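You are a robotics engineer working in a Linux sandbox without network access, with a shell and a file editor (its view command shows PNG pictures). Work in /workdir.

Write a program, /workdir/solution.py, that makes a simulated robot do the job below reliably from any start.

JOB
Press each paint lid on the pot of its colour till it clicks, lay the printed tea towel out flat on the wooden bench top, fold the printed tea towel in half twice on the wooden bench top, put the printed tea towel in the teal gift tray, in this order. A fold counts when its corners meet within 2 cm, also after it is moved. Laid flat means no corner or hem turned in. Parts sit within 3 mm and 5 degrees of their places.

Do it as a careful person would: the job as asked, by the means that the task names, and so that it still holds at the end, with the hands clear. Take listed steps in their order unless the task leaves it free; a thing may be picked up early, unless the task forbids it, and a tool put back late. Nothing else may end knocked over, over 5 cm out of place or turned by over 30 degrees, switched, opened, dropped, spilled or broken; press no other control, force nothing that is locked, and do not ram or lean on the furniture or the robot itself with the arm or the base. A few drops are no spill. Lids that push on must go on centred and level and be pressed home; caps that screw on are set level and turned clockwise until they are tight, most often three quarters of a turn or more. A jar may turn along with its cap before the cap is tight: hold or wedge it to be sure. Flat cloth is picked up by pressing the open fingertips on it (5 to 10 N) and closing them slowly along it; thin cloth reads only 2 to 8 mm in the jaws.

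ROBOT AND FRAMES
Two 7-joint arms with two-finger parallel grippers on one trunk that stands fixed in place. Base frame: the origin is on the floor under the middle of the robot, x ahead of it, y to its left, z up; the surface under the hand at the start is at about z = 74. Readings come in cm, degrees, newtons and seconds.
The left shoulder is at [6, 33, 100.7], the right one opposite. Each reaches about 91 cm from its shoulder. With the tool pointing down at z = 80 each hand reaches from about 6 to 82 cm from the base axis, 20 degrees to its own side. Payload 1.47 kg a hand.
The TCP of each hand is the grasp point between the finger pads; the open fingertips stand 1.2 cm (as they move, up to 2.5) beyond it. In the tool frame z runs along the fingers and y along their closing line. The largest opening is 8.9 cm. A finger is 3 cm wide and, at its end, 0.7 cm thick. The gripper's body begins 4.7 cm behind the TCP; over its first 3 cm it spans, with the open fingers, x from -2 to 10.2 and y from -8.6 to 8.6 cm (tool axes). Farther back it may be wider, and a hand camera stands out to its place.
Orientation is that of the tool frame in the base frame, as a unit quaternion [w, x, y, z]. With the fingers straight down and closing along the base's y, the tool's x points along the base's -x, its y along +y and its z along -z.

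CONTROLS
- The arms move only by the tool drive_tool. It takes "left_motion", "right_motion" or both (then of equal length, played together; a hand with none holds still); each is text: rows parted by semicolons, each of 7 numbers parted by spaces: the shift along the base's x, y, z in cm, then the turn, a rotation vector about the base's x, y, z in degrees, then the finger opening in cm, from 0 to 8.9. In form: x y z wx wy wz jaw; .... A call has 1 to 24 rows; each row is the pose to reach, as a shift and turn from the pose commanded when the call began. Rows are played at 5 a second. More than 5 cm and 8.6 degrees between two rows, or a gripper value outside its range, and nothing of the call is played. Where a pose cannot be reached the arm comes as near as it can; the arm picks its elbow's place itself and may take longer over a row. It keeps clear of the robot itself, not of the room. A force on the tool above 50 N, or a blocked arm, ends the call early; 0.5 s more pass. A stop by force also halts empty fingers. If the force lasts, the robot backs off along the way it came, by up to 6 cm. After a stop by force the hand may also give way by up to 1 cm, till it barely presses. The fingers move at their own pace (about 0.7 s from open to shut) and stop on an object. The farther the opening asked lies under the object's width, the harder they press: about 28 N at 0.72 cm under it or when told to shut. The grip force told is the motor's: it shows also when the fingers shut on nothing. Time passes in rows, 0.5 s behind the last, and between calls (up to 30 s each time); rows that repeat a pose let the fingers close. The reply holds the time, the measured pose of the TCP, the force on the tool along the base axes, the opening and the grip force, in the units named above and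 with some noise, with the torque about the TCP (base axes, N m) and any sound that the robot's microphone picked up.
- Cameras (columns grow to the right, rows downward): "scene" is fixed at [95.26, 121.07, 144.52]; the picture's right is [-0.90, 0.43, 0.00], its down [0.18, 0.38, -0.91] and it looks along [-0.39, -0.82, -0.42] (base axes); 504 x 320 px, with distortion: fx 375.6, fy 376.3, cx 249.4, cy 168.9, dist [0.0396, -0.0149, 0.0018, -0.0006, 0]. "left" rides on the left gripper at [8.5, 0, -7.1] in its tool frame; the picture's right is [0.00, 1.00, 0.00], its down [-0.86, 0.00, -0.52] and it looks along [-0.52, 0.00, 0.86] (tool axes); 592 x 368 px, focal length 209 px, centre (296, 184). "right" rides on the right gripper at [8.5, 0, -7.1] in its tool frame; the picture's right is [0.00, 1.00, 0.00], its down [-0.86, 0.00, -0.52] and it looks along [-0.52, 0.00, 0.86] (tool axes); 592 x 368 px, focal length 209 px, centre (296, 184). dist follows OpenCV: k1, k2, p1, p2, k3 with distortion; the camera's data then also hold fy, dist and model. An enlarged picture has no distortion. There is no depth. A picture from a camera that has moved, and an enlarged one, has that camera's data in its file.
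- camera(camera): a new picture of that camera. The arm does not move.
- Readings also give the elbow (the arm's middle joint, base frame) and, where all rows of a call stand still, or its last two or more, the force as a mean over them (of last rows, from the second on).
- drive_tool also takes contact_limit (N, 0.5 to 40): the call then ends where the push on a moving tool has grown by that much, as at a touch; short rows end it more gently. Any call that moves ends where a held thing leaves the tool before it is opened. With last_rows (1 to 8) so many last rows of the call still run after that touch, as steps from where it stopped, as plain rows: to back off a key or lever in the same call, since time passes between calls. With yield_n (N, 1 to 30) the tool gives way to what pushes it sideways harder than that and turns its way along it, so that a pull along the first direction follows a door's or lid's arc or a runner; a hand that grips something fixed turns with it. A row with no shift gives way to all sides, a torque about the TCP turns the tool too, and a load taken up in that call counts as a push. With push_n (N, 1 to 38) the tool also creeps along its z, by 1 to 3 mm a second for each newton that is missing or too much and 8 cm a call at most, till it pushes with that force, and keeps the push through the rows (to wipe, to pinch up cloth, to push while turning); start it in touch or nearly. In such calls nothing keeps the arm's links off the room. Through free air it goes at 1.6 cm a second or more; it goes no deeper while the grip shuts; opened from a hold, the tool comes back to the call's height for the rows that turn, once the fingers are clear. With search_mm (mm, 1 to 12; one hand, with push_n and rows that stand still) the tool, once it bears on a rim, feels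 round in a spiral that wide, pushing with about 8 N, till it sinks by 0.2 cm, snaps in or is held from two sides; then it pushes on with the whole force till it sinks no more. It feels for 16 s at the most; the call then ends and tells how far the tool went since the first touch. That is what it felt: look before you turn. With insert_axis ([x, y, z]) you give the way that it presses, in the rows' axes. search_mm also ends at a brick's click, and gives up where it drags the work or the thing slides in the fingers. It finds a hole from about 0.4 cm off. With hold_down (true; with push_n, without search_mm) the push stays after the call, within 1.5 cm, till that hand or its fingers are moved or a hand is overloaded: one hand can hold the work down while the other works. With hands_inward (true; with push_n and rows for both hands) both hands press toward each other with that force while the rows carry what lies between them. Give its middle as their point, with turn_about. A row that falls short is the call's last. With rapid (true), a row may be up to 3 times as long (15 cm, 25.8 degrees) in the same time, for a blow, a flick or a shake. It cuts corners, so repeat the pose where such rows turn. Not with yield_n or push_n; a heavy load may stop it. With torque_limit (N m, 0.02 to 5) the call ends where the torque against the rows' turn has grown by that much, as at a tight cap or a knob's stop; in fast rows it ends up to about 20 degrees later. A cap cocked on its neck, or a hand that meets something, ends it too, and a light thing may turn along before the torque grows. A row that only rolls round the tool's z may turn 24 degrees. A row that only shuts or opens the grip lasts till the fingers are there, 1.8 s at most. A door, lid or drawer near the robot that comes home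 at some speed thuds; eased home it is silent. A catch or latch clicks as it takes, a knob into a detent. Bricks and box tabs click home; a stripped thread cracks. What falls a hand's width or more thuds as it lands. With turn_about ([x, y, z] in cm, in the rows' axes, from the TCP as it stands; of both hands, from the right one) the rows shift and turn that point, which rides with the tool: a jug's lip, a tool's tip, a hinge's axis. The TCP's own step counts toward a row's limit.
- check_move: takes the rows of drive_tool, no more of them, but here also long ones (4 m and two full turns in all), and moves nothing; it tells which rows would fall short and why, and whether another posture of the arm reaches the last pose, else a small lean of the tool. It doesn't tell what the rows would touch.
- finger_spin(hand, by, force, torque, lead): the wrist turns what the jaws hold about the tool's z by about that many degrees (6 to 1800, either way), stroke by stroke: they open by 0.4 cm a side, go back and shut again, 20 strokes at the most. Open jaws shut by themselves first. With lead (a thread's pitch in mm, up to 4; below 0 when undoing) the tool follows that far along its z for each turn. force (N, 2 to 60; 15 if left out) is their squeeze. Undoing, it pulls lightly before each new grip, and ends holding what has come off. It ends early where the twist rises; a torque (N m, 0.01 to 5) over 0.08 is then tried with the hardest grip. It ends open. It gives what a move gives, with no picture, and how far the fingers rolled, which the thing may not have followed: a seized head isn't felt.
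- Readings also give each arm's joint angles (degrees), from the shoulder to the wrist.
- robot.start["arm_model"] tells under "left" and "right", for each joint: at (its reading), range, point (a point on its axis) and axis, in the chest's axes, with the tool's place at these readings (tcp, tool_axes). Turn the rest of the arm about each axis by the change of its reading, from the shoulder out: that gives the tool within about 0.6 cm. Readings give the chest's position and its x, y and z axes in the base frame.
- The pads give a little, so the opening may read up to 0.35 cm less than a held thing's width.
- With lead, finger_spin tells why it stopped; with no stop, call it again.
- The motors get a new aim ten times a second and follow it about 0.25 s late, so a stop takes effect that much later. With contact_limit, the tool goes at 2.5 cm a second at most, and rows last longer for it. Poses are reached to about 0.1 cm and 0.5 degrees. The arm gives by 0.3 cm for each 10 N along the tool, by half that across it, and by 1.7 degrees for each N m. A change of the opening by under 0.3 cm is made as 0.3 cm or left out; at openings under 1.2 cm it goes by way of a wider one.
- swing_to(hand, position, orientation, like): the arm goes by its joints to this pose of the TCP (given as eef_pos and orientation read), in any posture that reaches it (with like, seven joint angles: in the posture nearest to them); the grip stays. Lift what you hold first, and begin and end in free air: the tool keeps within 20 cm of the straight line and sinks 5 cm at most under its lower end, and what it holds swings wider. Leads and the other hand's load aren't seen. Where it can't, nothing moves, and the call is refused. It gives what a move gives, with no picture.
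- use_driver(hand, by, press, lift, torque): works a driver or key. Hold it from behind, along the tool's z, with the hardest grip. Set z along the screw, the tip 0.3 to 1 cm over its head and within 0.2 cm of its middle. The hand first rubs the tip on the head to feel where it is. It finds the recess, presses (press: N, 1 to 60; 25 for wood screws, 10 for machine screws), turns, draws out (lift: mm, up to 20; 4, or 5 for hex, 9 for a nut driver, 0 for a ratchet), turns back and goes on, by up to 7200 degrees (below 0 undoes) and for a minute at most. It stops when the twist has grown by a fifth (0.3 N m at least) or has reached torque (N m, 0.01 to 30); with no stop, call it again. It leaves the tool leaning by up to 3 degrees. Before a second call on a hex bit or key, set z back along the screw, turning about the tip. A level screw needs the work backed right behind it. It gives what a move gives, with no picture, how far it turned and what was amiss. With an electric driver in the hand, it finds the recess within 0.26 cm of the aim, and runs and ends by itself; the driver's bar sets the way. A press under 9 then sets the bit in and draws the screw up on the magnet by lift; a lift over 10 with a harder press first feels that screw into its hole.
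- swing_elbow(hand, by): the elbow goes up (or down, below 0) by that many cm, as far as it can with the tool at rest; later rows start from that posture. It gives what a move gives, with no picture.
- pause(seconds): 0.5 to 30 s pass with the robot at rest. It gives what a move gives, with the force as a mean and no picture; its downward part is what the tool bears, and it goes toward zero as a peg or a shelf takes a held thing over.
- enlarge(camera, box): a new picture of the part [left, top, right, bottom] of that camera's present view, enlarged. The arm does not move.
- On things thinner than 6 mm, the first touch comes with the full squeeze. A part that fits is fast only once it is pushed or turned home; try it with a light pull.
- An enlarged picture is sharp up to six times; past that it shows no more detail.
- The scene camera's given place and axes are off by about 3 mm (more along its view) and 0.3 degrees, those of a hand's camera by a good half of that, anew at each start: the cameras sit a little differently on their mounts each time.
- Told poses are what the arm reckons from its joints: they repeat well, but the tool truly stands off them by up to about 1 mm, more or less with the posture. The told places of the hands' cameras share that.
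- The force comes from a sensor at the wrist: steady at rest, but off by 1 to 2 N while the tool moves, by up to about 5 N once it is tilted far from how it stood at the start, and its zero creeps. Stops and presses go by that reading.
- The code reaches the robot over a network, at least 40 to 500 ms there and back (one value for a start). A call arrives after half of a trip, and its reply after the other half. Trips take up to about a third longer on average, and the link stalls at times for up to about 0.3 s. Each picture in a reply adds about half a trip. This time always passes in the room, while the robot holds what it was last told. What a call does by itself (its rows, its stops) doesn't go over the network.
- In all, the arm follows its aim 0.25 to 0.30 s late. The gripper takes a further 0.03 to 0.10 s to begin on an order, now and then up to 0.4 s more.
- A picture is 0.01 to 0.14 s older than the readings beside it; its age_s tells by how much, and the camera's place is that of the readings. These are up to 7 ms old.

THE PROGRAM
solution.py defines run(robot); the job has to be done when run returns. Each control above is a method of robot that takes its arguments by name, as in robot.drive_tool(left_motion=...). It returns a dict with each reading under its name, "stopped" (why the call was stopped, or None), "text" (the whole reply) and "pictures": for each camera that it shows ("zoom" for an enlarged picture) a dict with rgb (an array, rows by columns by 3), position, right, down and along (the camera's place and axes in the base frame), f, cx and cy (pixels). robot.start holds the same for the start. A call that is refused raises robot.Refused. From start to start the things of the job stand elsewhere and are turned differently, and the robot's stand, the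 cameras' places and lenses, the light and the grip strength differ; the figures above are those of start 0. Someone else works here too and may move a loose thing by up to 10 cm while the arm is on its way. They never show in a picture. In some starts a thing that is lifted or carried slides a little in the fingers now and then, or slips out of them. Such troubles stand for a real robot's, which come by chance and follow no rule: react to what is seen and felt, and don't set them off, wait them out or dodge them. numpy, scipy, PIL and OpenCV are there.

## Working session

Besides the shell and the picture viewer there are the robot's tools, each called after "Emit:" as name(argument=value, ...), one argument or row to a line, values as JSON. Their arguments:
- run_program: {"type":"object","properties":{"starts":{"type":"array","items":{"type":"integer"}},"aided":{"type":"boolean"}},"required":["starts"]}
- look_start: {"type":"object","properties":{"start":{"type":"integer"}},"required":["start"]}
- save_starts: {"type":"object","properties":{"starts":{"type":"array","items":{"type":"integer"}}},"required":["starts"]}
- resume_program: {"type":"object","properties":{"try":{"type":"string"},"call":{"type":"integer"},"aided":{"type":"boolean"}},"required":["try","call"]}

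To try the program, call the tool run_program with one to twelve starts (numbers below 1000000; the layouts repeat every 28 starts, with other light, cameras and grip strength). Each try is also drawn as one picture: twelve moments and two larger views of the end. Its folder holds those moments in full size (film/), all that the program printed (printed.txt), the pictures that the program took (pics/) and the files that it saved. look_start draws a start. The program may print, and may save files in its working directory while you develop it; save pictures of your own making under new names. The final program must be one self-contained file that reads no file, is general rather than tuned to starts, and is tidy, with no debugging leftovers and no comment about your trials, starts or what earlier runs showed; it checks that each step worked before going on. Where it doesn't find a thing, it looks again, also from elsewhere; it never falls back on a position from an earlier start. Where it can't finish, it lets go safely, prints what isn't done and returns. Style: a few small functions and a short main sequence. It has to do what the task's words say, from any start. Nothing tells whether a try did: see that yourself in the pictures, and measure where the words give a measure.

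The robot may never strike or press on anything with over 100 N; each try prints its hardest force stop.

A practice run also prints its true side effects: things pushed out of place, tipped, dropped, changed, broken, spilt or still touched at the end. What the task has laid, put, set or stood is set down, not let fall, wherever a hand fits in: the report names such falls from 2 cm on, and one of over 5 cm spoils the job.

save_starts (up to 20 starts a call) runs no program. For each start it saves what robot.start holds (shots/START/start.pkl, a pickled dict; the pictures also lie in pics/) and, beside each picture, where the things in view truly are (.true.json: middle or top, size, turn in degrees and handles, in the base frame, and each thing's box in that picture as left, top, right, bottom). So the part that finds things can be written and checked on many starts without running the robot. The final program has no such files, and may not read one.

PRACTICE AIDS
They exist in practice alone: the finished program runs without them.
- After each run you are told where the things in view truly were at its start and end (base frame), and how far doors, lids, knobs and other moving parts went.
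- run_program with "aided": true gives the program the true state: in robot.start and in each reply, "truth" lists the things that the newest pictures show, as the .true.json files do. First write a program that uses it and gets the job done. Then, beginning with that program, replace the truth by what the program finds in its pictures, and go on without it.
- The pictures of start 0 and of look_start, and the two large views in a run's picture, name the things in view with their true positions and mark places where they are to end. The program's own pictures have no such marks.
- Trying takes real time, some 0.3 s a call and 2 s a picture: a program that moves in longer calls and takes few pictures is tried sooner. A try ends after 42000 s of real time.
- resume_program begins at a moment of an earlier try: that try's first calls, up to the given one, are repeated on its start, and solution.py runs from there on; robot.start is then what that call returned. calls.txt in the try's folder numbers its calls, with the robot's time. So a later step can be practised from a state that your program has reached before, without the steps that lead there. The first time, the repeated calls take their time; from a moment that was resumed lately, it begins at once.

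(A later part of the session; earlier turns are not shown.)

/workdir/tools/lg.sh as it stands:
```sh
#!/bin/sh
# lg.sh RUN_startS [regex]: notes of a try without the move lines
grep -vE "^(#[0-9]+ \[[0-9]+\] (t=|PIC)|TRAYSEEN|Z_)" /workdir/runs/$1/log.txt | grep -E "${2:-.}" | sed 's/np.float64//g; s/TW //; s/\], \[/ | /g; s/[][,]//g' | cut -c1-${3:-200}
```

```bash
cd /workdir; for s in 225 228 231 237 244 248; do echo "== $s"; tools/lg.sh 030_start$s "VIEW_flat|SETBACK|ENDS|BEHIND|HELD|TAILS|LOOSE|LAID|FOLDED|HUNG|^END|Error|NOTE" 190; done
```

```text
== 225
VIEW_flat 0 False None 0.22 (81.7 43.6 0.1) (74.3 42.7 0.1) (78.6 38.8 0.8) (80.2 42.9 1.3) xy 7.5 xyz 7.5 open 0.21 top 6.3 
NOTE U32.1/7.6/-0.17
VIEW_flat 1 True 90 1.04 (35.0 -29.6 0.6) (33.2 5.4 0.1) (82.4 7.5 0.1) (83.0 -25.7 0.1) xy 60.2 xyz 60.2 open 0.99 top 1.1 (33.2 5.1 (0.0)) (35.0 -29.8 (0.0)) (84.5 -27.0 (0.0)) (83.0 7.4 (
ENDS 1 0 33.04 5.42 35.06 -30.06 (35.0 -29.6 0.6) (33.2 5.4 0.1) (82.4 7.5 0.1) (83.0 -25.7 0.1) xy 60.2 xyz 60.2 open 0.99 top 1.1
HELD True 0.24 0.24 36.14 3.17 76.53 37.78 -27.39 76.53 (37.8 -29.5 2.6) (36.0 5.6 2.5) (82.1 7.8 0.1) (83.0 -25.7 0.1) xy 57.9 xyz 58.0 open 0.95 top 3.9
NOTE U30.9/2.0/-0.01
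VIEW_flat 2 True 90 1.06 (83.9 -26.4 1.3) (83.3 8.3 1.6) (35.6 9.7 0.7) (35.7 -24.6 0.9) xy 60.3 xyz 60.3 open 1.0 top 1.7 (35.2 -25.9 (0.0)) (35.4 9.6 (0.0)) (84.8 -26.6 (0.18)) (84.5 8.4 (
ENDS 1 0 35.42 9.62 34.97 -25.57 (83.9 -26.4 1.3) (83.3 8.3 1.6) (35.6 9.7 0.7) (35.7 -24.6 0.9) xy 60.3 xyz 60.3 open 1.0 top 1.7
HELD True 0.24 0.24 38.35 8.16 76.6 38.02 -24.1 76.45 (83.7 -26.5 1.2) (83.2 8.3 1.6) (38.4 9.6 4.4) (37.9 -24.1 3.8) xy 57.9 xyz 58.0 open 0.95 top 4.6
TAILS 60.34 8.13 61.86 -26.89 -0.14 (61.3 -26.5 1.3) (59.5 8.2 1.6) (45.4 8.3 14.8) (45.2 -25.4 14.3) xy 38.3 xyz 40.6 open 0.53 top 14.9
LOOSE (62.3 -26.5 0.5) (60.9 8.2 0.9) (60.9 8.2 1.1) (61.5 -25.5 0.6) xy 34.7 xyz 34.7 open 0.5 top 1.7
LAID (62.3 -26.5 0.5) (60.9 8.2 0.9) (60.9 8.2 1.1) (61.5 -25.5 0.6) xy 34.7 xyz 34.7 open 0.5 top 1.7
FOLDED 25.43 37.79 895.24 (62.3 -26.5 0.5) (60.9 8.2 0.9) (60.9 8.2 1.1) (61.5 -25.5 0.6) xy 34.7 xyz 34.7 open 0.5 top 1.7
ENDS 2 0 61.12 8.1 36.92 8.74 (62.3 -26.5 0.5) (60.9 8.2 0.9) (60.9 8.2 1.1) (61.5 -25.5 0.6) xy 34.7 xyz 34.7 open 0.5 top 1.7
BEHIND 0.0 0.0
HELD True 0.2 0.32 59.28 0.19 79.98 39.17 0.51 79.99 (61.9 -26.3 0.5) (60.4 0.2 6.2) (59.6 0.2 8.1) (61.1 -25.3 0.6) xy 26.6 xyz 27.7 open 0.41 top 8.4
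TAILS 62.79 -15.96 39.14 -17.57 -0.5 (63.0 -16.1 0.5) (61.7 -6.2 7.2) (60.9 -6.2 9.1) (62.1 -15.2 0.6) xy 10.1 xyz 13.3 open 0.29 top 9.4
LOOSE (63.1 -16.0 0.1) (61.7 -13.9 1.1) (61.9 -16.0 1.3) (62.5 -15.6 0.3) xy 2.5 xyz 2.7 open 0.26 top 2.9
LAID (63.3 -16.0 0.1) (62.1 -14.5 1.0) (62.7 -16.3 1.2) (62.8 -15.8 0.3) xy 1.9 xyz 2.1 open 0.26 top 2.9
FOLDED 26.19 19.0 459.56 (63.3 -16.0 0.1) (62.1 -14.5 1.0) (62.7 -16.3 1.2) (62.8 -15.8 0.3) xy 1.9 xyz 2.1 open 0.26 top 2.9
ENDS 4 0 38.96 -18.21 63.57 -16.14 (63.3 -16.0 0.1) (62.1 -14.5 1.0) (62.7 -16.3 1.2) (62.8 -15.8 0.3) xy 1.9 xyz 2.1 open 0.26 top 2.9
BEHIND 0.0 0.0
HELD True 0.4 0.44 41.12 -9.75 80.1 61.26 -8.32 80.05 (61.9 -8.4 6.7) (61.0 -8.3 7.0) (61.2 -8.3 8.2) (61.5 -8.4 7.0) xy 0.9 xyz 1.7 open 0.19 top 8.2
HUNG (53.7 16.5 22.5) (53.9 17.1 22.9) (53.8 16.8 24.1) (53.7 16.7 23.0) xy 0.6 xyz 1.6 open 0.09 top 24.3
LOOSE (37.7 15.9 0.5) (38.8 16.3 1.5) (37.2 15.8 1.7) (37.5 16.1 0.6) xy 1.7 xyz 1.7 open 0.25 top 4.3
LAID (37.8 15.7 0.5) (38.8 16.1 1.3) (37.2 15.7 1.4) (37.5 15.8 0.6) xy 1.6 xyz 1.7 open 0.26 top 4.3
END (37.8 15.7 0.5) (38.8 16.1 1.3) (37.2 15.7 1.4) (37.5 15.8 0.6) xy 1.6 xyz 1.7 open 0.26 top 4.3
== 228
VIEW_flat 0 False None 0.35 (72.5 37.9 0.1) (65.1 37.4 0.1) (69.1 33.1 0.7) (71.0 37.3 1.3) xy 7.4 xyz 7.4 open 0.21 top 6.4 (56.2 28.5 (0.41))
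SETBACK stopped in row 12 (right hand): the held thing left the tool; the commanded pose is now the measured one 'flatten' 'take_ear' 'carry'
VIEW_flat 0 False None 0.42 (58.2 -16.3 0.1) (34.1 8.1 0.6) (60.3 10.4 1.2) (47.7 18.7 2.1) xy 36.5 xyz 36.6 open 0.36 top 6.8 (68.6 14.6 (0.67))
NOTE U32.1/8.3/-0.15
VIEW_flat 1 False 90 1.06 (28.9 -28.9 0.1) (31.9 5.3 0.1) (80.6 1.6 0.2) (78.3 -32.2 0.5) xy 60.0 xyz 60.0 open 0.99 top 1.7 (28.3 -28.6 (0.0)) (31.5 6.1 (0.0)) (78.5 -32.5 (0.0))
ENDS 1 0 32.01 5.17 28.81 -29.18 (28.9 -28.9 0.1) (31.9 5.3 0.1) (80.6 1.6 0.2) (78.3 -32.2 0.5) xy 60.0 xyz 60.0 open 0.99 top 1.7
HELD True 0.28 0.24 34.82 2.52 76.56 31.9 -26.96 76.52 (31.6 -29.3 2.5) (34.9 5.0 2.7) (80.6 1.8 0.2) (78.2 -32.3 0.5) xy 58.0 xyz 58.1 open 0.96 top 4.1
NOTE U30.9/4.2/-0.01
VIEW_flat 2 True 90 1.08 (79.1 -31.9 1.6) (79.1 2.9 1.6) (31.0 3.5 1.4) (30.5 -31.4 0.1) xy 59.7 xyz 59.7 open 1.0 top 1.6 (30.5 -31.6 (0.0)) (30.6 4.7 (0.0)) (80.4 -31.8 (0.0)) (80.7 3.6 (0
ENDS 1 0 31.21 3.46 30.59 -31.44 (79.1 -31.9 1.6) (79.1 2.9 1.6) (31.0 3.5 1.4) (30.5 -31.4 0.1) xy 59.7 xyz 59.7 open 1.0 top 1.6
HELD True 0.2 0.28 34.34 2.05 76.43 33.59 -30.02 76.55 (78.8 -32.1 1.6) (78.9 2.8 1.6) (34.3 2.8 4.7) (33.5 -31.4 2.5) xy 56.8 xyz 56.8 open 0.96 top 4.7
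TAILS 57.13 2.69 57.2 -32.05 -0.15 (56.0 -31.8 1.6) (56.1 2.8 1.6) (41.2 2.7 15.3) (40.7 -31.4 13.0) xy 37.5 xyz 40.0 open 0.52 top 15.3
LOOSE (57.3 -31.8 1.0) (57.4 2.8 0.6) (57.5 2.8 1.1) (56.9 -31.9 1.7) xy 34.7 xyz 34.7 open 0.52 top 1.7
LAID (57.3 -31.8 1.0) (57.4 2.8 0.6) (57.5 2.8 1.1) (56.9 -31.9 1.7) xy 34.7 xyz 34.7 open 0.52 top 1.7
FOLDED 38.0 26.0 923.36 (57.3 -31.8 1.0) (57.4 2.8 0.6) (57.5 2.8 1.1) (56.9 -31.9 1.7) xy 34.7 xyz 34.7 open 0.52 top 1.7
ENDS 2 0 57.6 2.9 32.92 4.3 (57.3 -31.8 1.0) (57.4 2.8 0.6) (57.5 2.8 1.1) (56.9 -31.9 1.7) xy 34.7 xyz 34.7 open 0.52 top 1.7
BEHIND 0.0 0.0
HELD True 0.24 0.28 54.9 -4.48 79.92 35.08 -4.17 80.06 (56.9 -31.7 1.1) (54.7 -4.5 7.0) (54.8 -4.6 7.8) (56.4 -31.7 1.7) xy 27.3 xyz 28.0 open 0.42 top 8.6
TAILS 58.31 -15.95 34.81 -17.24 -1.18 (58.9 -16.0 1.1) (54.8 -7.7 8.1) (55.1 -7.6 8.9) (58.5 -16.0 1.6) xy 9.3 xyz 12.1 open 0.29 top 9.4
LOOSE (59.1 -15.7 0.8) (56.4 -15.5 0.9) (57.8 -16.4 1.5) (58.7 -15.8 1.5) xy 2.7 xyz 2.7 open 0.26 top 3.6
LAID (59.4 -15.7 0.7) (57.2 -15.8 0.7) (58.3 -16.6 0.8) (59.1 -15.8 1.4) xy 2.2 xyz 2.2 open 0.26 top 3.2
FOLDED 26.75 18.19 462.08 (59.4 -15.7 0.7) (57.2 -15.8 0.7) (58.3 -16.6 0.8) (59.1 -15.8 1.4) xy 2.2 xyz 2.2 open 0.26 top 3.2
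ENDS 4 0 34.54 -18.28 59.13 -16.35 (59.4 -15.7 0.7) (57.2 -15.8 0.7) (58.3 -16.6 0.8) (59.1 -15.8 1.4) xy 2.2 xyz 2.2 open 0.26 top 3.2
BEHIND 0.0 0.0
HELD True 0.4 0.32 36.75 -9.94 80.15 56.23 -8.87 80.16 (58.7 -15.3 1.2) (55.4 -9.0 7.0) (55.5 -9.1 7.0) (56.7 -8.7 7.1) xy 7.1 xyz 9.2 open 0.21 top 8.4
HUNG (43.5 29.0 0.9) (49.8 14.3 22.9) (49.7 14.3 22.9) (49.6 13.3 22.9) xy 16.8 xyz 27.7 open 0.11 top 24.2
LOOSE (43.3 29.4 0.5) (32.7 14.4 1.3) (31.8 13.7 1.6) (32.1 12.9 1.4) xy 19.9 xyz 20.0 open 0.26 top 5.1
LAID (43.3 29.4 0.5) (32.6 14.3 1.2) (31.6 13.5 1.4) (32.0 12.7 1.1) xy 20.2 xyz 20.2 open 0.26 top 4.9
END (43.3 29.4 0.5) (32.6 14.3 1.2) (31.6 13.5 1.4) (32.0 12.7 1.1) xy 20.2 xyz 20.2 open 0.26 top 4.9
== 231
VIEW_flat 0 False None 0.23 (73.3 24.8 0.1) (66.1 23.2 0.1) (70.7 19.8 0.8) (71.8 24.1 1.3) xy 7.4 xyz 7.4 open 0.21 top 6.3 
NOTE U32.1/4.4/0.08
VIEW_flat 1 False 90 0.92 (34.5 -40.6 0.2) (37.2 -5.5 0.1) (79.2 -7.2 1.6) (76.4 -37.8 0.3) xy 55.8 xyz 55.8 open 0.86 top 2.2 (34.0 -40.7 (0.0)) (36.9 -5.3 (0.0))
ENDS 1 0 37.34 -5.75 34.46 -40.82 (34.5 -40.6 0.2) (37.2 -5.5 0.1) (79.2 -7.2 1.6) (76.4 -37.8 0.3) xy 55.8 xyz 55.8 open 0.86 top 2.2
HELD True 0.24 0.24 40.08 -8.48 76.61 37.56 -38.56 76.61 (37.3 -40.7 2.8) (40.2 -5.9 2.7) (79.2 -7.2 1.4) (76.4 -37.9 0.2) xy 53.6 xyz 53.7 open 0.83 top 4.1
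NOTE U30.9/2.0/0.00
VIEW_flat 2 True 90 1.07 (79.9 -40.3 1.5) (78.0 -5.6 1.6) (30.1 -6.8 0.7) (31.6 -41.4 1.2) xy 60.0 xyz 60.0 open 1.0 top 1.7 (29.7 -6.5 (0.0)) (31.1 -42.1 (0.0)) (81.2 -40.4 (0.08)) (79.3 -5
ENDS 1 0 30.18 -6.85 31.5 -41.75 (79.9 -40.3 1.5) (78.0 -5.6 1.6) (30.1 -6.8 0.7) (31.6 -41.4 1.2) xy 60.0 xyz 60.0 open 1.0 top 1.7
HELD True 0.24 0.96 33.32 -8.19 76.54 34.27 -40.17 76.59 (79.7 -40.4 1.5) (77.6 -5.5 1.6) (33.3 -6.9 3.4) (33.9 -41.0 4.2) xy 57.2 xyz 57.3 open 0.94 top 4.2
TAILS 55.58 -5.68 58.68 -40.41 -0.06 (57.5 -40.2 1.5) (54.7 -5.6 1.6) (40.2 -6.4 13.8) (41.4 -40.4 14.5) xy 38.0 xyz 39.9 open 0.52 top 14.5
LOOSE (59.6 -39.9 0.3) (56.4 -5.8 0.2) (56.8 -5.2 0.4) (59.8 -39.8 0.6) xy 34.8 xyz 34.8 open 0.52 top 1.7
LAID (59.6 -39.9 0.3) (56.4 -5.8 0.2) (56.8 -5.2 0.4) (59.8 -39.8 0.6) xy 34.8 xyz 34.8 open 0.52 top 1.7
FOLDED 26.03 37.64 912.16 (59.6 -39.9 0.3) (56.4 -5.8 0.2) (56.8 -5.2 0.4) (59.8 -39.8 0.6) xy 34.8 xyz 34.8 open 0.52 top 1.7
ENDS 2 0 56.66 -5.8 32.76 -5.89 (59.6 -39.9 0.3) (56.4 -5.8 0.2) (56.8 -5.2 0.4) (59.8 -39.8 0.6) xy 34.8 xyz 34.8 open 0.52 top 1.7
SETBACK the edge is out of shape 'finish' 'fold_across' 'turn_over' 'take_edge'
VIEW_flat 0 False None 0.55 (59.6 -39.9 0.3) (56.4 -5.8 0.2) (56.8 -5.2 0.4) (59.8 -39.8 0.6) xy 34.8 xyz 34.8 open 0.52 top 1.7 (56.7 -4.4 (0.0)) (59.9 -40.4 (0.0))
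SETBACK no two opposite corners found 'flatten' 'take_diagonal'
VIEW_flat 0 False None 0.19 (49.1 -33.8 0.1) (74.1 -38.9 0.1) (64.7 -45.0 1.7) (58.7 -32.6 0.9) xy 25.5 xyz 25.5 open 0.19 top 6.0 
    raise TimeoutError("late")
TimeoutError: late
== 237
VIEW_flat 0 False None 0.22 (66.8 48.2 0.1) (59.8 46.1 0.1) (64.6 43.0 0.8) (65.5 47.3 1.3) xy 7.3 xyz 7.3 open 0.21 top 6.3 
NOTE U28.7/6.1/-0.09
VIEW_flat 1 False 22 0.8 (38.0 -17.7 0.2) (58.5 -17.7 0.2) (77.8 10.6 0.1) (44.3 16.6 0.1) xy 48.8 xyz 48.8 open 0.77 top 2.7 (43.9 16.8 (0.0))
ENDS 1 0 78.82 12.2 44.34 16.74 (38.0 -17.7 0.2) (58.5 -17.7 0.2) (77.8 10.6 0.1) (44.3 16.6 0.1) xy 48.8 xyz 48.8 open 0.77 top 2.7
HELD True 0.28 0.28 75.96 9.65 76.58 46.44 13.32 76.63 (38.0 -17.7 0.2) (58.5 -17.7 0.2) (76.9 9.8 1.1) (44.1 13.6 2.4) xy 47.6 xyz 47.6 open 0.72 top 4.2
NOTE U30.9/0.9/0.01
VIEW_flat 2 False 90 1.0 (26.9 -15.8 0.1) (29.0 19.2 0.1) (72.4 16.3 0.3) (75.6 -17.4 1.5) xy 59.3 xyz 59.3 open 0.95 top 2.4 (26.3 -15.6 (0.0)) (28.6 19.6 (0.0)) (76.0 -17.6 (0.37))
ENDS 1 0 29.23 19.28 26.93 -15.97 (26.9 -15.8 0.1) (29.0 19.2 0.1) (72.4 16.3 0.3) (75.6 -17.4 1.5) xy 59.3 xyz 59.3 open 0.95 top 2.4
HELD True 0.28 0.28 31.97 16.73 76.59 30.08 -13.75 76.6 (29.9 -16.0 2.6) (32.0 19.1 2.7) (72.3 16.3 0.3) (75.3 -17.5 1.5) xy 56.7 xyz 56.7 open 0.91 top 4.1
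NOTE U30.9/1.1/0.01
VIEW_flat 3 True 90 1.06 (74.8 -17.2 1.5) (75.2 17.5 1.5) (26.7 17.8 0.1) (26.6 -17.1 0.1) xy 59.7 xyz 59.7 open 1.0 top 1.7 (26.5 -17.1 (0.0)) (26.2 18.4 (0.0)) (76.1 -17.1 (0.08)) (75.7 17
ENDS 1 0 26.59 18.44 26.51 -16.98 (74.8 -17.2 1.5) (75.2 17.5 1.5) (26.7 17.8 0.1) (26.6 -17.1 0.1) xy 59.7 xyz 59.7 open 1.0 top 1.7
HELD True 0.28 0.28 29.47 17.0 76.55 29.49 -15.48 76.58 (74.7 -17.3 1.5) (74.9 17.6 1.5) (29.4 17.8 2.6) (29.5 -16.9 2.7) xy 57.3 xyz 57.3 open 0.97 top 4.1
TAILS 56.72 17.47 57.28 -17.64 -0.3 (56.3 -17.3 1.5) (55.9 17.4 1.5) (40.9 17.1 13.0) (41.0 -17.5 13.1) xy 37.9 xyz 39.7 open 0.53 top 14.5
LOOSE (57.6 -17.3 0.8) (56.8 17.4 0.4) (56.8 17.0 1.5) (57.1 -17.7 1.8) xy 35.1 xyz 35.1 open 0.52 top 1.9
LAID (57.6 -17.3 0.8) (56.8 17.4 0.4) (56.8 17.0 1.5) (57.1 -17.7 1.8) xy 35.1 xyz 35.1 open 0.52 top 1.9
FOLDED 25.99 37.43 908.96 (57.6 -17.3 0.8) (56.8 17.4 0.4) (56.8 17.0 1.5) (57.1 -17.7 1.8) xy 35.1 xyz 35.1 open 0.52 top 1.9
ENDS 2 0 56.99 16.64 32.73 18.37 (57.6 -17.3 0.8) (56.8 17.4 0.4) (56.8 17.0 1.5) (57.1 -17.7 1.8) xy 35.1 xyz 35.1 open 0.52 top 1.9
SETBACK a hand fell short 'finish' 'fold_across' 'turn_over' 'take_edge' 'close_on' 'stroke' 'carry'
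VIEW_flat 0 False None 0.55 (57.6 -17.3 0.8) (56.0 17.2 0.4) (56.9 17.1 1.3) (57.1 -17.7 1.8) xy 34.9 xyz 34.9 open 0.52 top 1.8 (57.4 -17.9 (0.0)) (57.0 18.0 (0.0))
NOTE U29.7/4.5/-0.12
VIEW_flat 1 False 90 1.01 (75.5 16.0 1.3) (75.5 -16.3 0.1) (26.8 -18.3 0.6) (27.4 16.4 1.1) xy 59.6 xyz 59.6 open 0.96 top 1.9 (26.4 -18.5 (0.0)) (26.7 17.2 (0.02)) (75.5 -15.9 (0.47))
    raise TimeoutError("late")
TimeoutError: late
== 244
VIEW_flat 0 False None 0.2 (67.8 36.0 0.1) (60.4 36.1 0.1) (64.1 31.7 0.8) (66.2 35.6 1.3) xy 7.4 xyz 7.4 open 0.21 top 6.3 (49.8 26.2 (0.73))
NOTE U30.9/6.6/-0.13
VIEW_flat 1 True 90 1.03 (25.6 -24.9 0.1) (26.7 10.0 0.1) (75.8 8.3 0.4) (75.0 -26.0 0.5) xy 60.2 xyz 60.2 open 1.0 top 1.0 (24.8 -24.9 (0.0)) (26.1 10.0 (0.0)) (74.5 -26.1 (0.0)) (75.3 9.2 
ENDS 1 0 26.51 9.67 25.31 -25.06 (25.6 -24.9 0.1) (26.7 10.0 0.1) (75.8 8.3 0.4) (75.0 -26.0 0.5) xy 60.2 xyz 60.2 open 1.0 top 1.0
HELD True 0.24 0.24 29.28 7.13 76.56 28.27 -22.64 76.61 (28.2 -24.8 3.9) (29.2 9.7 2.5) (75.4 8.4 0.6) (74.5 -26.0 0.4) xy 57.7 xyz 57.8 open 0.96 top 3.9
NOTE U30.9/5.5/0.00
VIEW_flat 2 True 90 1.04 (75.7 -26.2 1.3) (75.0 8.5 1.6) (27.1 8.8 0.8) (26.8 -25.8 0.1) xy 59.9 xyz 59.9 open 1.0 top 1.7 (26.5 -26.0 (0.0)) (26.6 9.1 (0.0)) (75.7 -25.8 (0.0)) (75.4 8.4 (0
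ENDS 1 0 26.86 9.05 26.49 -25.86 (75.7 -26.2 1.3) (75.0 8.5 1.6) (27.1 8.8 0.8) (26.8 -25.8 0.1) xy 59.9 xyz 59.9 open 1.0 top 1.7
HELD True 0.24 0.29 29.78 7.59 76.62 29.33 -24.38 76.53 (75.5 -26.3 1.2) (74.7 8.5 1.6) (29.8 8.8 3.4) (29.3 -25.4 2.3) xy 57.6 xyz 57.7 open 0.95 top 4.0
TAILS 56.38 8.63 57.47 -25.96 -0.3 (57.6 -25.9 1.2) (55.4 8.7 1.6) (40.8 8.1 13.7) (41.2 -26.2 12.8) xy 37.9 xyz 39.9 open 0.53 top 14.4
LOOSE (57.9 -26.1 0.3) (56.7 8.6 1.0) (56.9 8.4 1.4) (56.5 -25.8 2.0) xy 34.7 xyz 34.7 open 0.51 top 2.0
LAID (57.9 -26.1 0.3) (56.7 8.6 1.0) (56.9 8.4 1.4) (56.5 -25.8 2.0) xy 34.7 xyz 34.7 open 0.51 top 2.0
FOLDED 25.13 36.87 872.76 (57.9 -26.1 0.3) (56.7 8.6 1.0) (56.9 8.4 1.4) (56.5 -25.8 2.0) xy 34.7 xyz 34.7 open 0.51 top 2.0
ENDS 2 0 56.57 8.34 32.63 8.95 (57.9 -26.1 0.3) (56.7 8.6 1.0) (56.9 8.4 1.4) (56.5 -25.8 2.0) xy 34.7 xyz 34.7 open 0.51 top 2.0
BEHIND 0.0 0.0
HELD True 0.24 0.29 54.54 0.49 79.75 34.94 0.68 80.0 (57.6 -25.9 0.3) (55.7 0.6 6.2) (55.7 0.5 8.1) (56.3 -25.2 2.0) xy 26.6 xyz 27.6 open 0.41 top 8.2
TAILS 58.29 -16.42 34.27 -17.4 0.1 (58.2 -16.5 0.3) (57.0 -6.4 7.5) (57.0 -6.4 9.4) (56.9 -15.8 2.0) xy 10.2 xyz 13.6 open 0.28 top 9.5
LOOSE (58.5 -16.5 0.1) (57.1 -14.8 1.1) (58.5 -16.2 1.6) (58.2 -16.4 1.2) xy 2.2 xyz 2.4 open 0.26 top 3.5
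LAID (58.9 -16.4 0.1) (57.1 -15.4 0.9) (58.9 -16.1 1.1) (58.8 -16.3 0.9) xy 2.1 xyz 2.2 open 0.26 top 3.4
FOLDED 26.31 17.98 443.28 (58.9 -16.4 0.1) (57.1 -15.4 0.9) (58.9 -16.1 1.1) (58.8 -16.3 0.9) xy 2.1 xyz 2.2 open 0.26 top 3.4
ENDS 4 0 35.24 -20.81 59.31 -16.42 (58.9 -16.4 0.1) (57.1 -15.4 0.9) (58.9 -16.1 1.1) (58.8 -16.3 0.9) xy 2.1 xyz 2.2 open 0.26 top 3.4
BEHIND 0.0 0.0
HELD True 0.41 0.36 36.58 -12.16 80.07 56.24 -8.71 80.14 (56.9 -8.8 5.9) (55.7 -8.8 7.6) (56.7 -8.6 7.5) (56.7 -8.7 7.0) xy 1.2 xyz 2.1 open 0.19 top 8.8
SETBACK a hand fell short 'finish' 'put_in_tray' 'carry'
VIEW_flat 0 False None 0.25 (58.6 -11.2 1.0) (53.5 -2.7 1.3) (55.3 -4.5 1.5) (57.4 -13.8 1.3) xy 11.8 xyz 11.8 open 0.24 top 5.1 
NOTE U28.0/8.5/0.09
    raise TimeoutError("cap")
TimeoutError: cap
== 248
VIEW_flat 0 False None 0.37 (67.9 40.7 0.1) (60.5 40.2 0.1) (64.6 36.1 0.8) (66.4 40.2 1.3) xy 7.4 xyz 7.4 open 0.21 top 6.3 (51.7 30.1 (0.5))
NOTE U30.3/4.8/-0.14
VIEW_flat 1 True 90 1.02 (26.7 -29.1 0.1) (26.3 6.1 0.1) (74.9 6.4 0.1) (74.6 -27.4 0.5) xy 59.9 xyz 59.9 open 0.98 top 1.5 (26.0 -28.7 (0.0)) (26.0 6.4 (0.0)) (74.4 -27.3 (0.0)) (75.1 6.9 (
ENDS 1 0 26.27 5.94 26.52 -29.2 (26.7 -29.1 0.1) (26.3 6.1 0.1) (74.9 6.4 0.1) (74.6 -27.4 0.5) xy 59.9 xyz 59.9 open 0.98 top 1.5
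HELD True 0.25 0.25 29.24 3.5 76.61 29.37 -26.66 76.61 (29.4 -28.8 3.3) (29.2 5.9 2.6) (74.8 6.7 0.1) (74.7 -27.5 0.5) xy 57.6 xyz 57.7 open 0.93 top 4.4
NOTE U30.9/4.0/0.00
VIEW_flat 2 True 90 1.05 (76.1 -27.8 1.3) (74.1 6.8 1.5) (26.6 6.9 0.4) (27.0 -28.2 0.7) xy 60.5 xyz 60.5 open 1.0 top 1.6 (26.4 7.1 (0.0)) (27.1 -28.0 (0.0)) (76.6 -27.3 (0.0)) (75.5 7.2 (0
ENDS 1 0 26.56 6.91 27.05 -28.1 (76.1 -27.8 1.3) (74.1 6.8 1.5) (26.6 6.9 0.4) (27.0 -28.2 0.7) xy 60.5 xyz 60.5 open 1.0 top 1.6
HELD True 0.25 0.25 29.53 5.53 76.54 29.94 -26.56 76.67 (75.7 -27.9 1.2) (73.6 6.8 1.5) (29.5 6.7 2.5) (30.0 -26.6 4.2) xy 57.7 xyz 57.7 open 0.94 top 5.0
TAILS 55.45 6.97 57.81 -27.73 -0.24 (57.5 -27.6 1.3) (54.2 6.7 1.5) (40.6 6.4 12.9) (41.5 -26.9 14.5) xy 38.0 xyz 39.7 open 0.52 top 15.3
LOOSE (58.0 -27.6 1.1) (55.7 6.7 1.4) (55.6 6.8 1.5) (57.5 -27.3 1.2) xy 34.5 xyz 34.5 open 0.52 top 1.7
LAID (58.0 -27.6 1.1) (55.7 6.7 1.4) (55.6 6.8 1.5) (57.5 -27.3 1.2) xy 34.5 xyz 34.5 open 0.52 top 1.7
FOLDED 25.36 37.43 878.52 (58.0 -27.6 1.1) (55.7 6.7 1.4) (55.6 6.8 1.5) (57.5 -27.3 1.2) xy 34.5 xyz 34.5 open 0.52 top 1.7
ENDS 2 0 56.48 6.44 31.82 7.1 (58.0 -27.6 1.1) (55.7 6.7 1.4) (55.6 6.8 1.5) (57.5 -27.3 1.2) xy 34.5 xyz 34.5 open 0.52 top 1.7
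BEHIND 0.0 0.0
HELD True 0.25 0.25 53.81 -1.12 79.86 34.16 -1.38 79.9 (57.4 -27.5 1.1) (53.3 -0.9 7.0) (53.5 -1.1 7.9) (56.9 -27.1 1.2) xy 26.9 xyz 27.6 open 0.42 top 8.6
TAILS 59.45 -14.16 35.64 -16.74 -0.72 (59.6 -14.3 1.1) (54.6 -7.2 8.1) (55.1 -7.0 9.0) (59.1 -14.0 1.2) xy 8.7 xyz 11.7 open 0.28 top 9.7
LOOSE (60.3 -14.4 0.7) (57.4 -14.4 2.2) (58.4 -15.5 2.3) (60.2 -14.4 0.8) xy 2.9 xyz 3.3 open 0.25 top 4.5
LAID (61.1 -15.1 0.5) (59.7 -15.6 1.4) (59.7 -17.0 0.7) (61.0 -15.0 0.7) xy 2.4 xyz 2.4 open 0.25 top 3.4
FOLDED 25.92 18.41 423.16 (61.1 -15.1 0.5) (59.7 -15.6 1.4) (59.7 -17.0 0.7) (61.0 -15.0 0.7) xy 2.4 xyz 2.4 open 0.25 top 3.4
ENDS 4 0 37.36 -19.62 60.74 -16.04 (61.1 -15.1 0.5) (59.7 -15.6 1.4) (59.7 -17.0 0.7) (61.0 -15.0 0.7) xy 2.4 xyz 2.4 open 0.25 top 3.4
BEHIND 0.0 0.0
HELD True 0.39 0.31 39.1 -11.09 80.12 57.36 -8.84 80.29 (58.4 -8.7 6.3) (57.2 -8.9 7.6) (56.2 -9.5 7.4) (58.4 -8.5 6.7) xy 2.4 xyz 2.6 open 0.19 top 7.6
SETBACK a hand fell short 'finish' 'put_in_tray' 'carry'
VIEW_flat 0 False None 0.25 (41.6 -16.0 0.5) (54.7 -1.8 0.1) (56.1 -5.1 0.3) (55.5 -14.2 0.1) xy 19.3 xyz 19.3 open 0.23 top 5.1 (55.7 -14.4 (0.0))
NOTE U29.8/5.5/0.09
VIEW_flat 1 False 90 0.83 (73.9 -25.7 1.0) (75.4 4.4 0.1) (33.2 8.4 0.2) (25.4 -18.9 0.2) xy 55.2 xyz 55.2 open 0.8 top 3.8 (25.4 -19.0 (0.0)) (74.5 -25.0 (0.35))
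    raise TimeoutError("late")
TimeoutError: late
```

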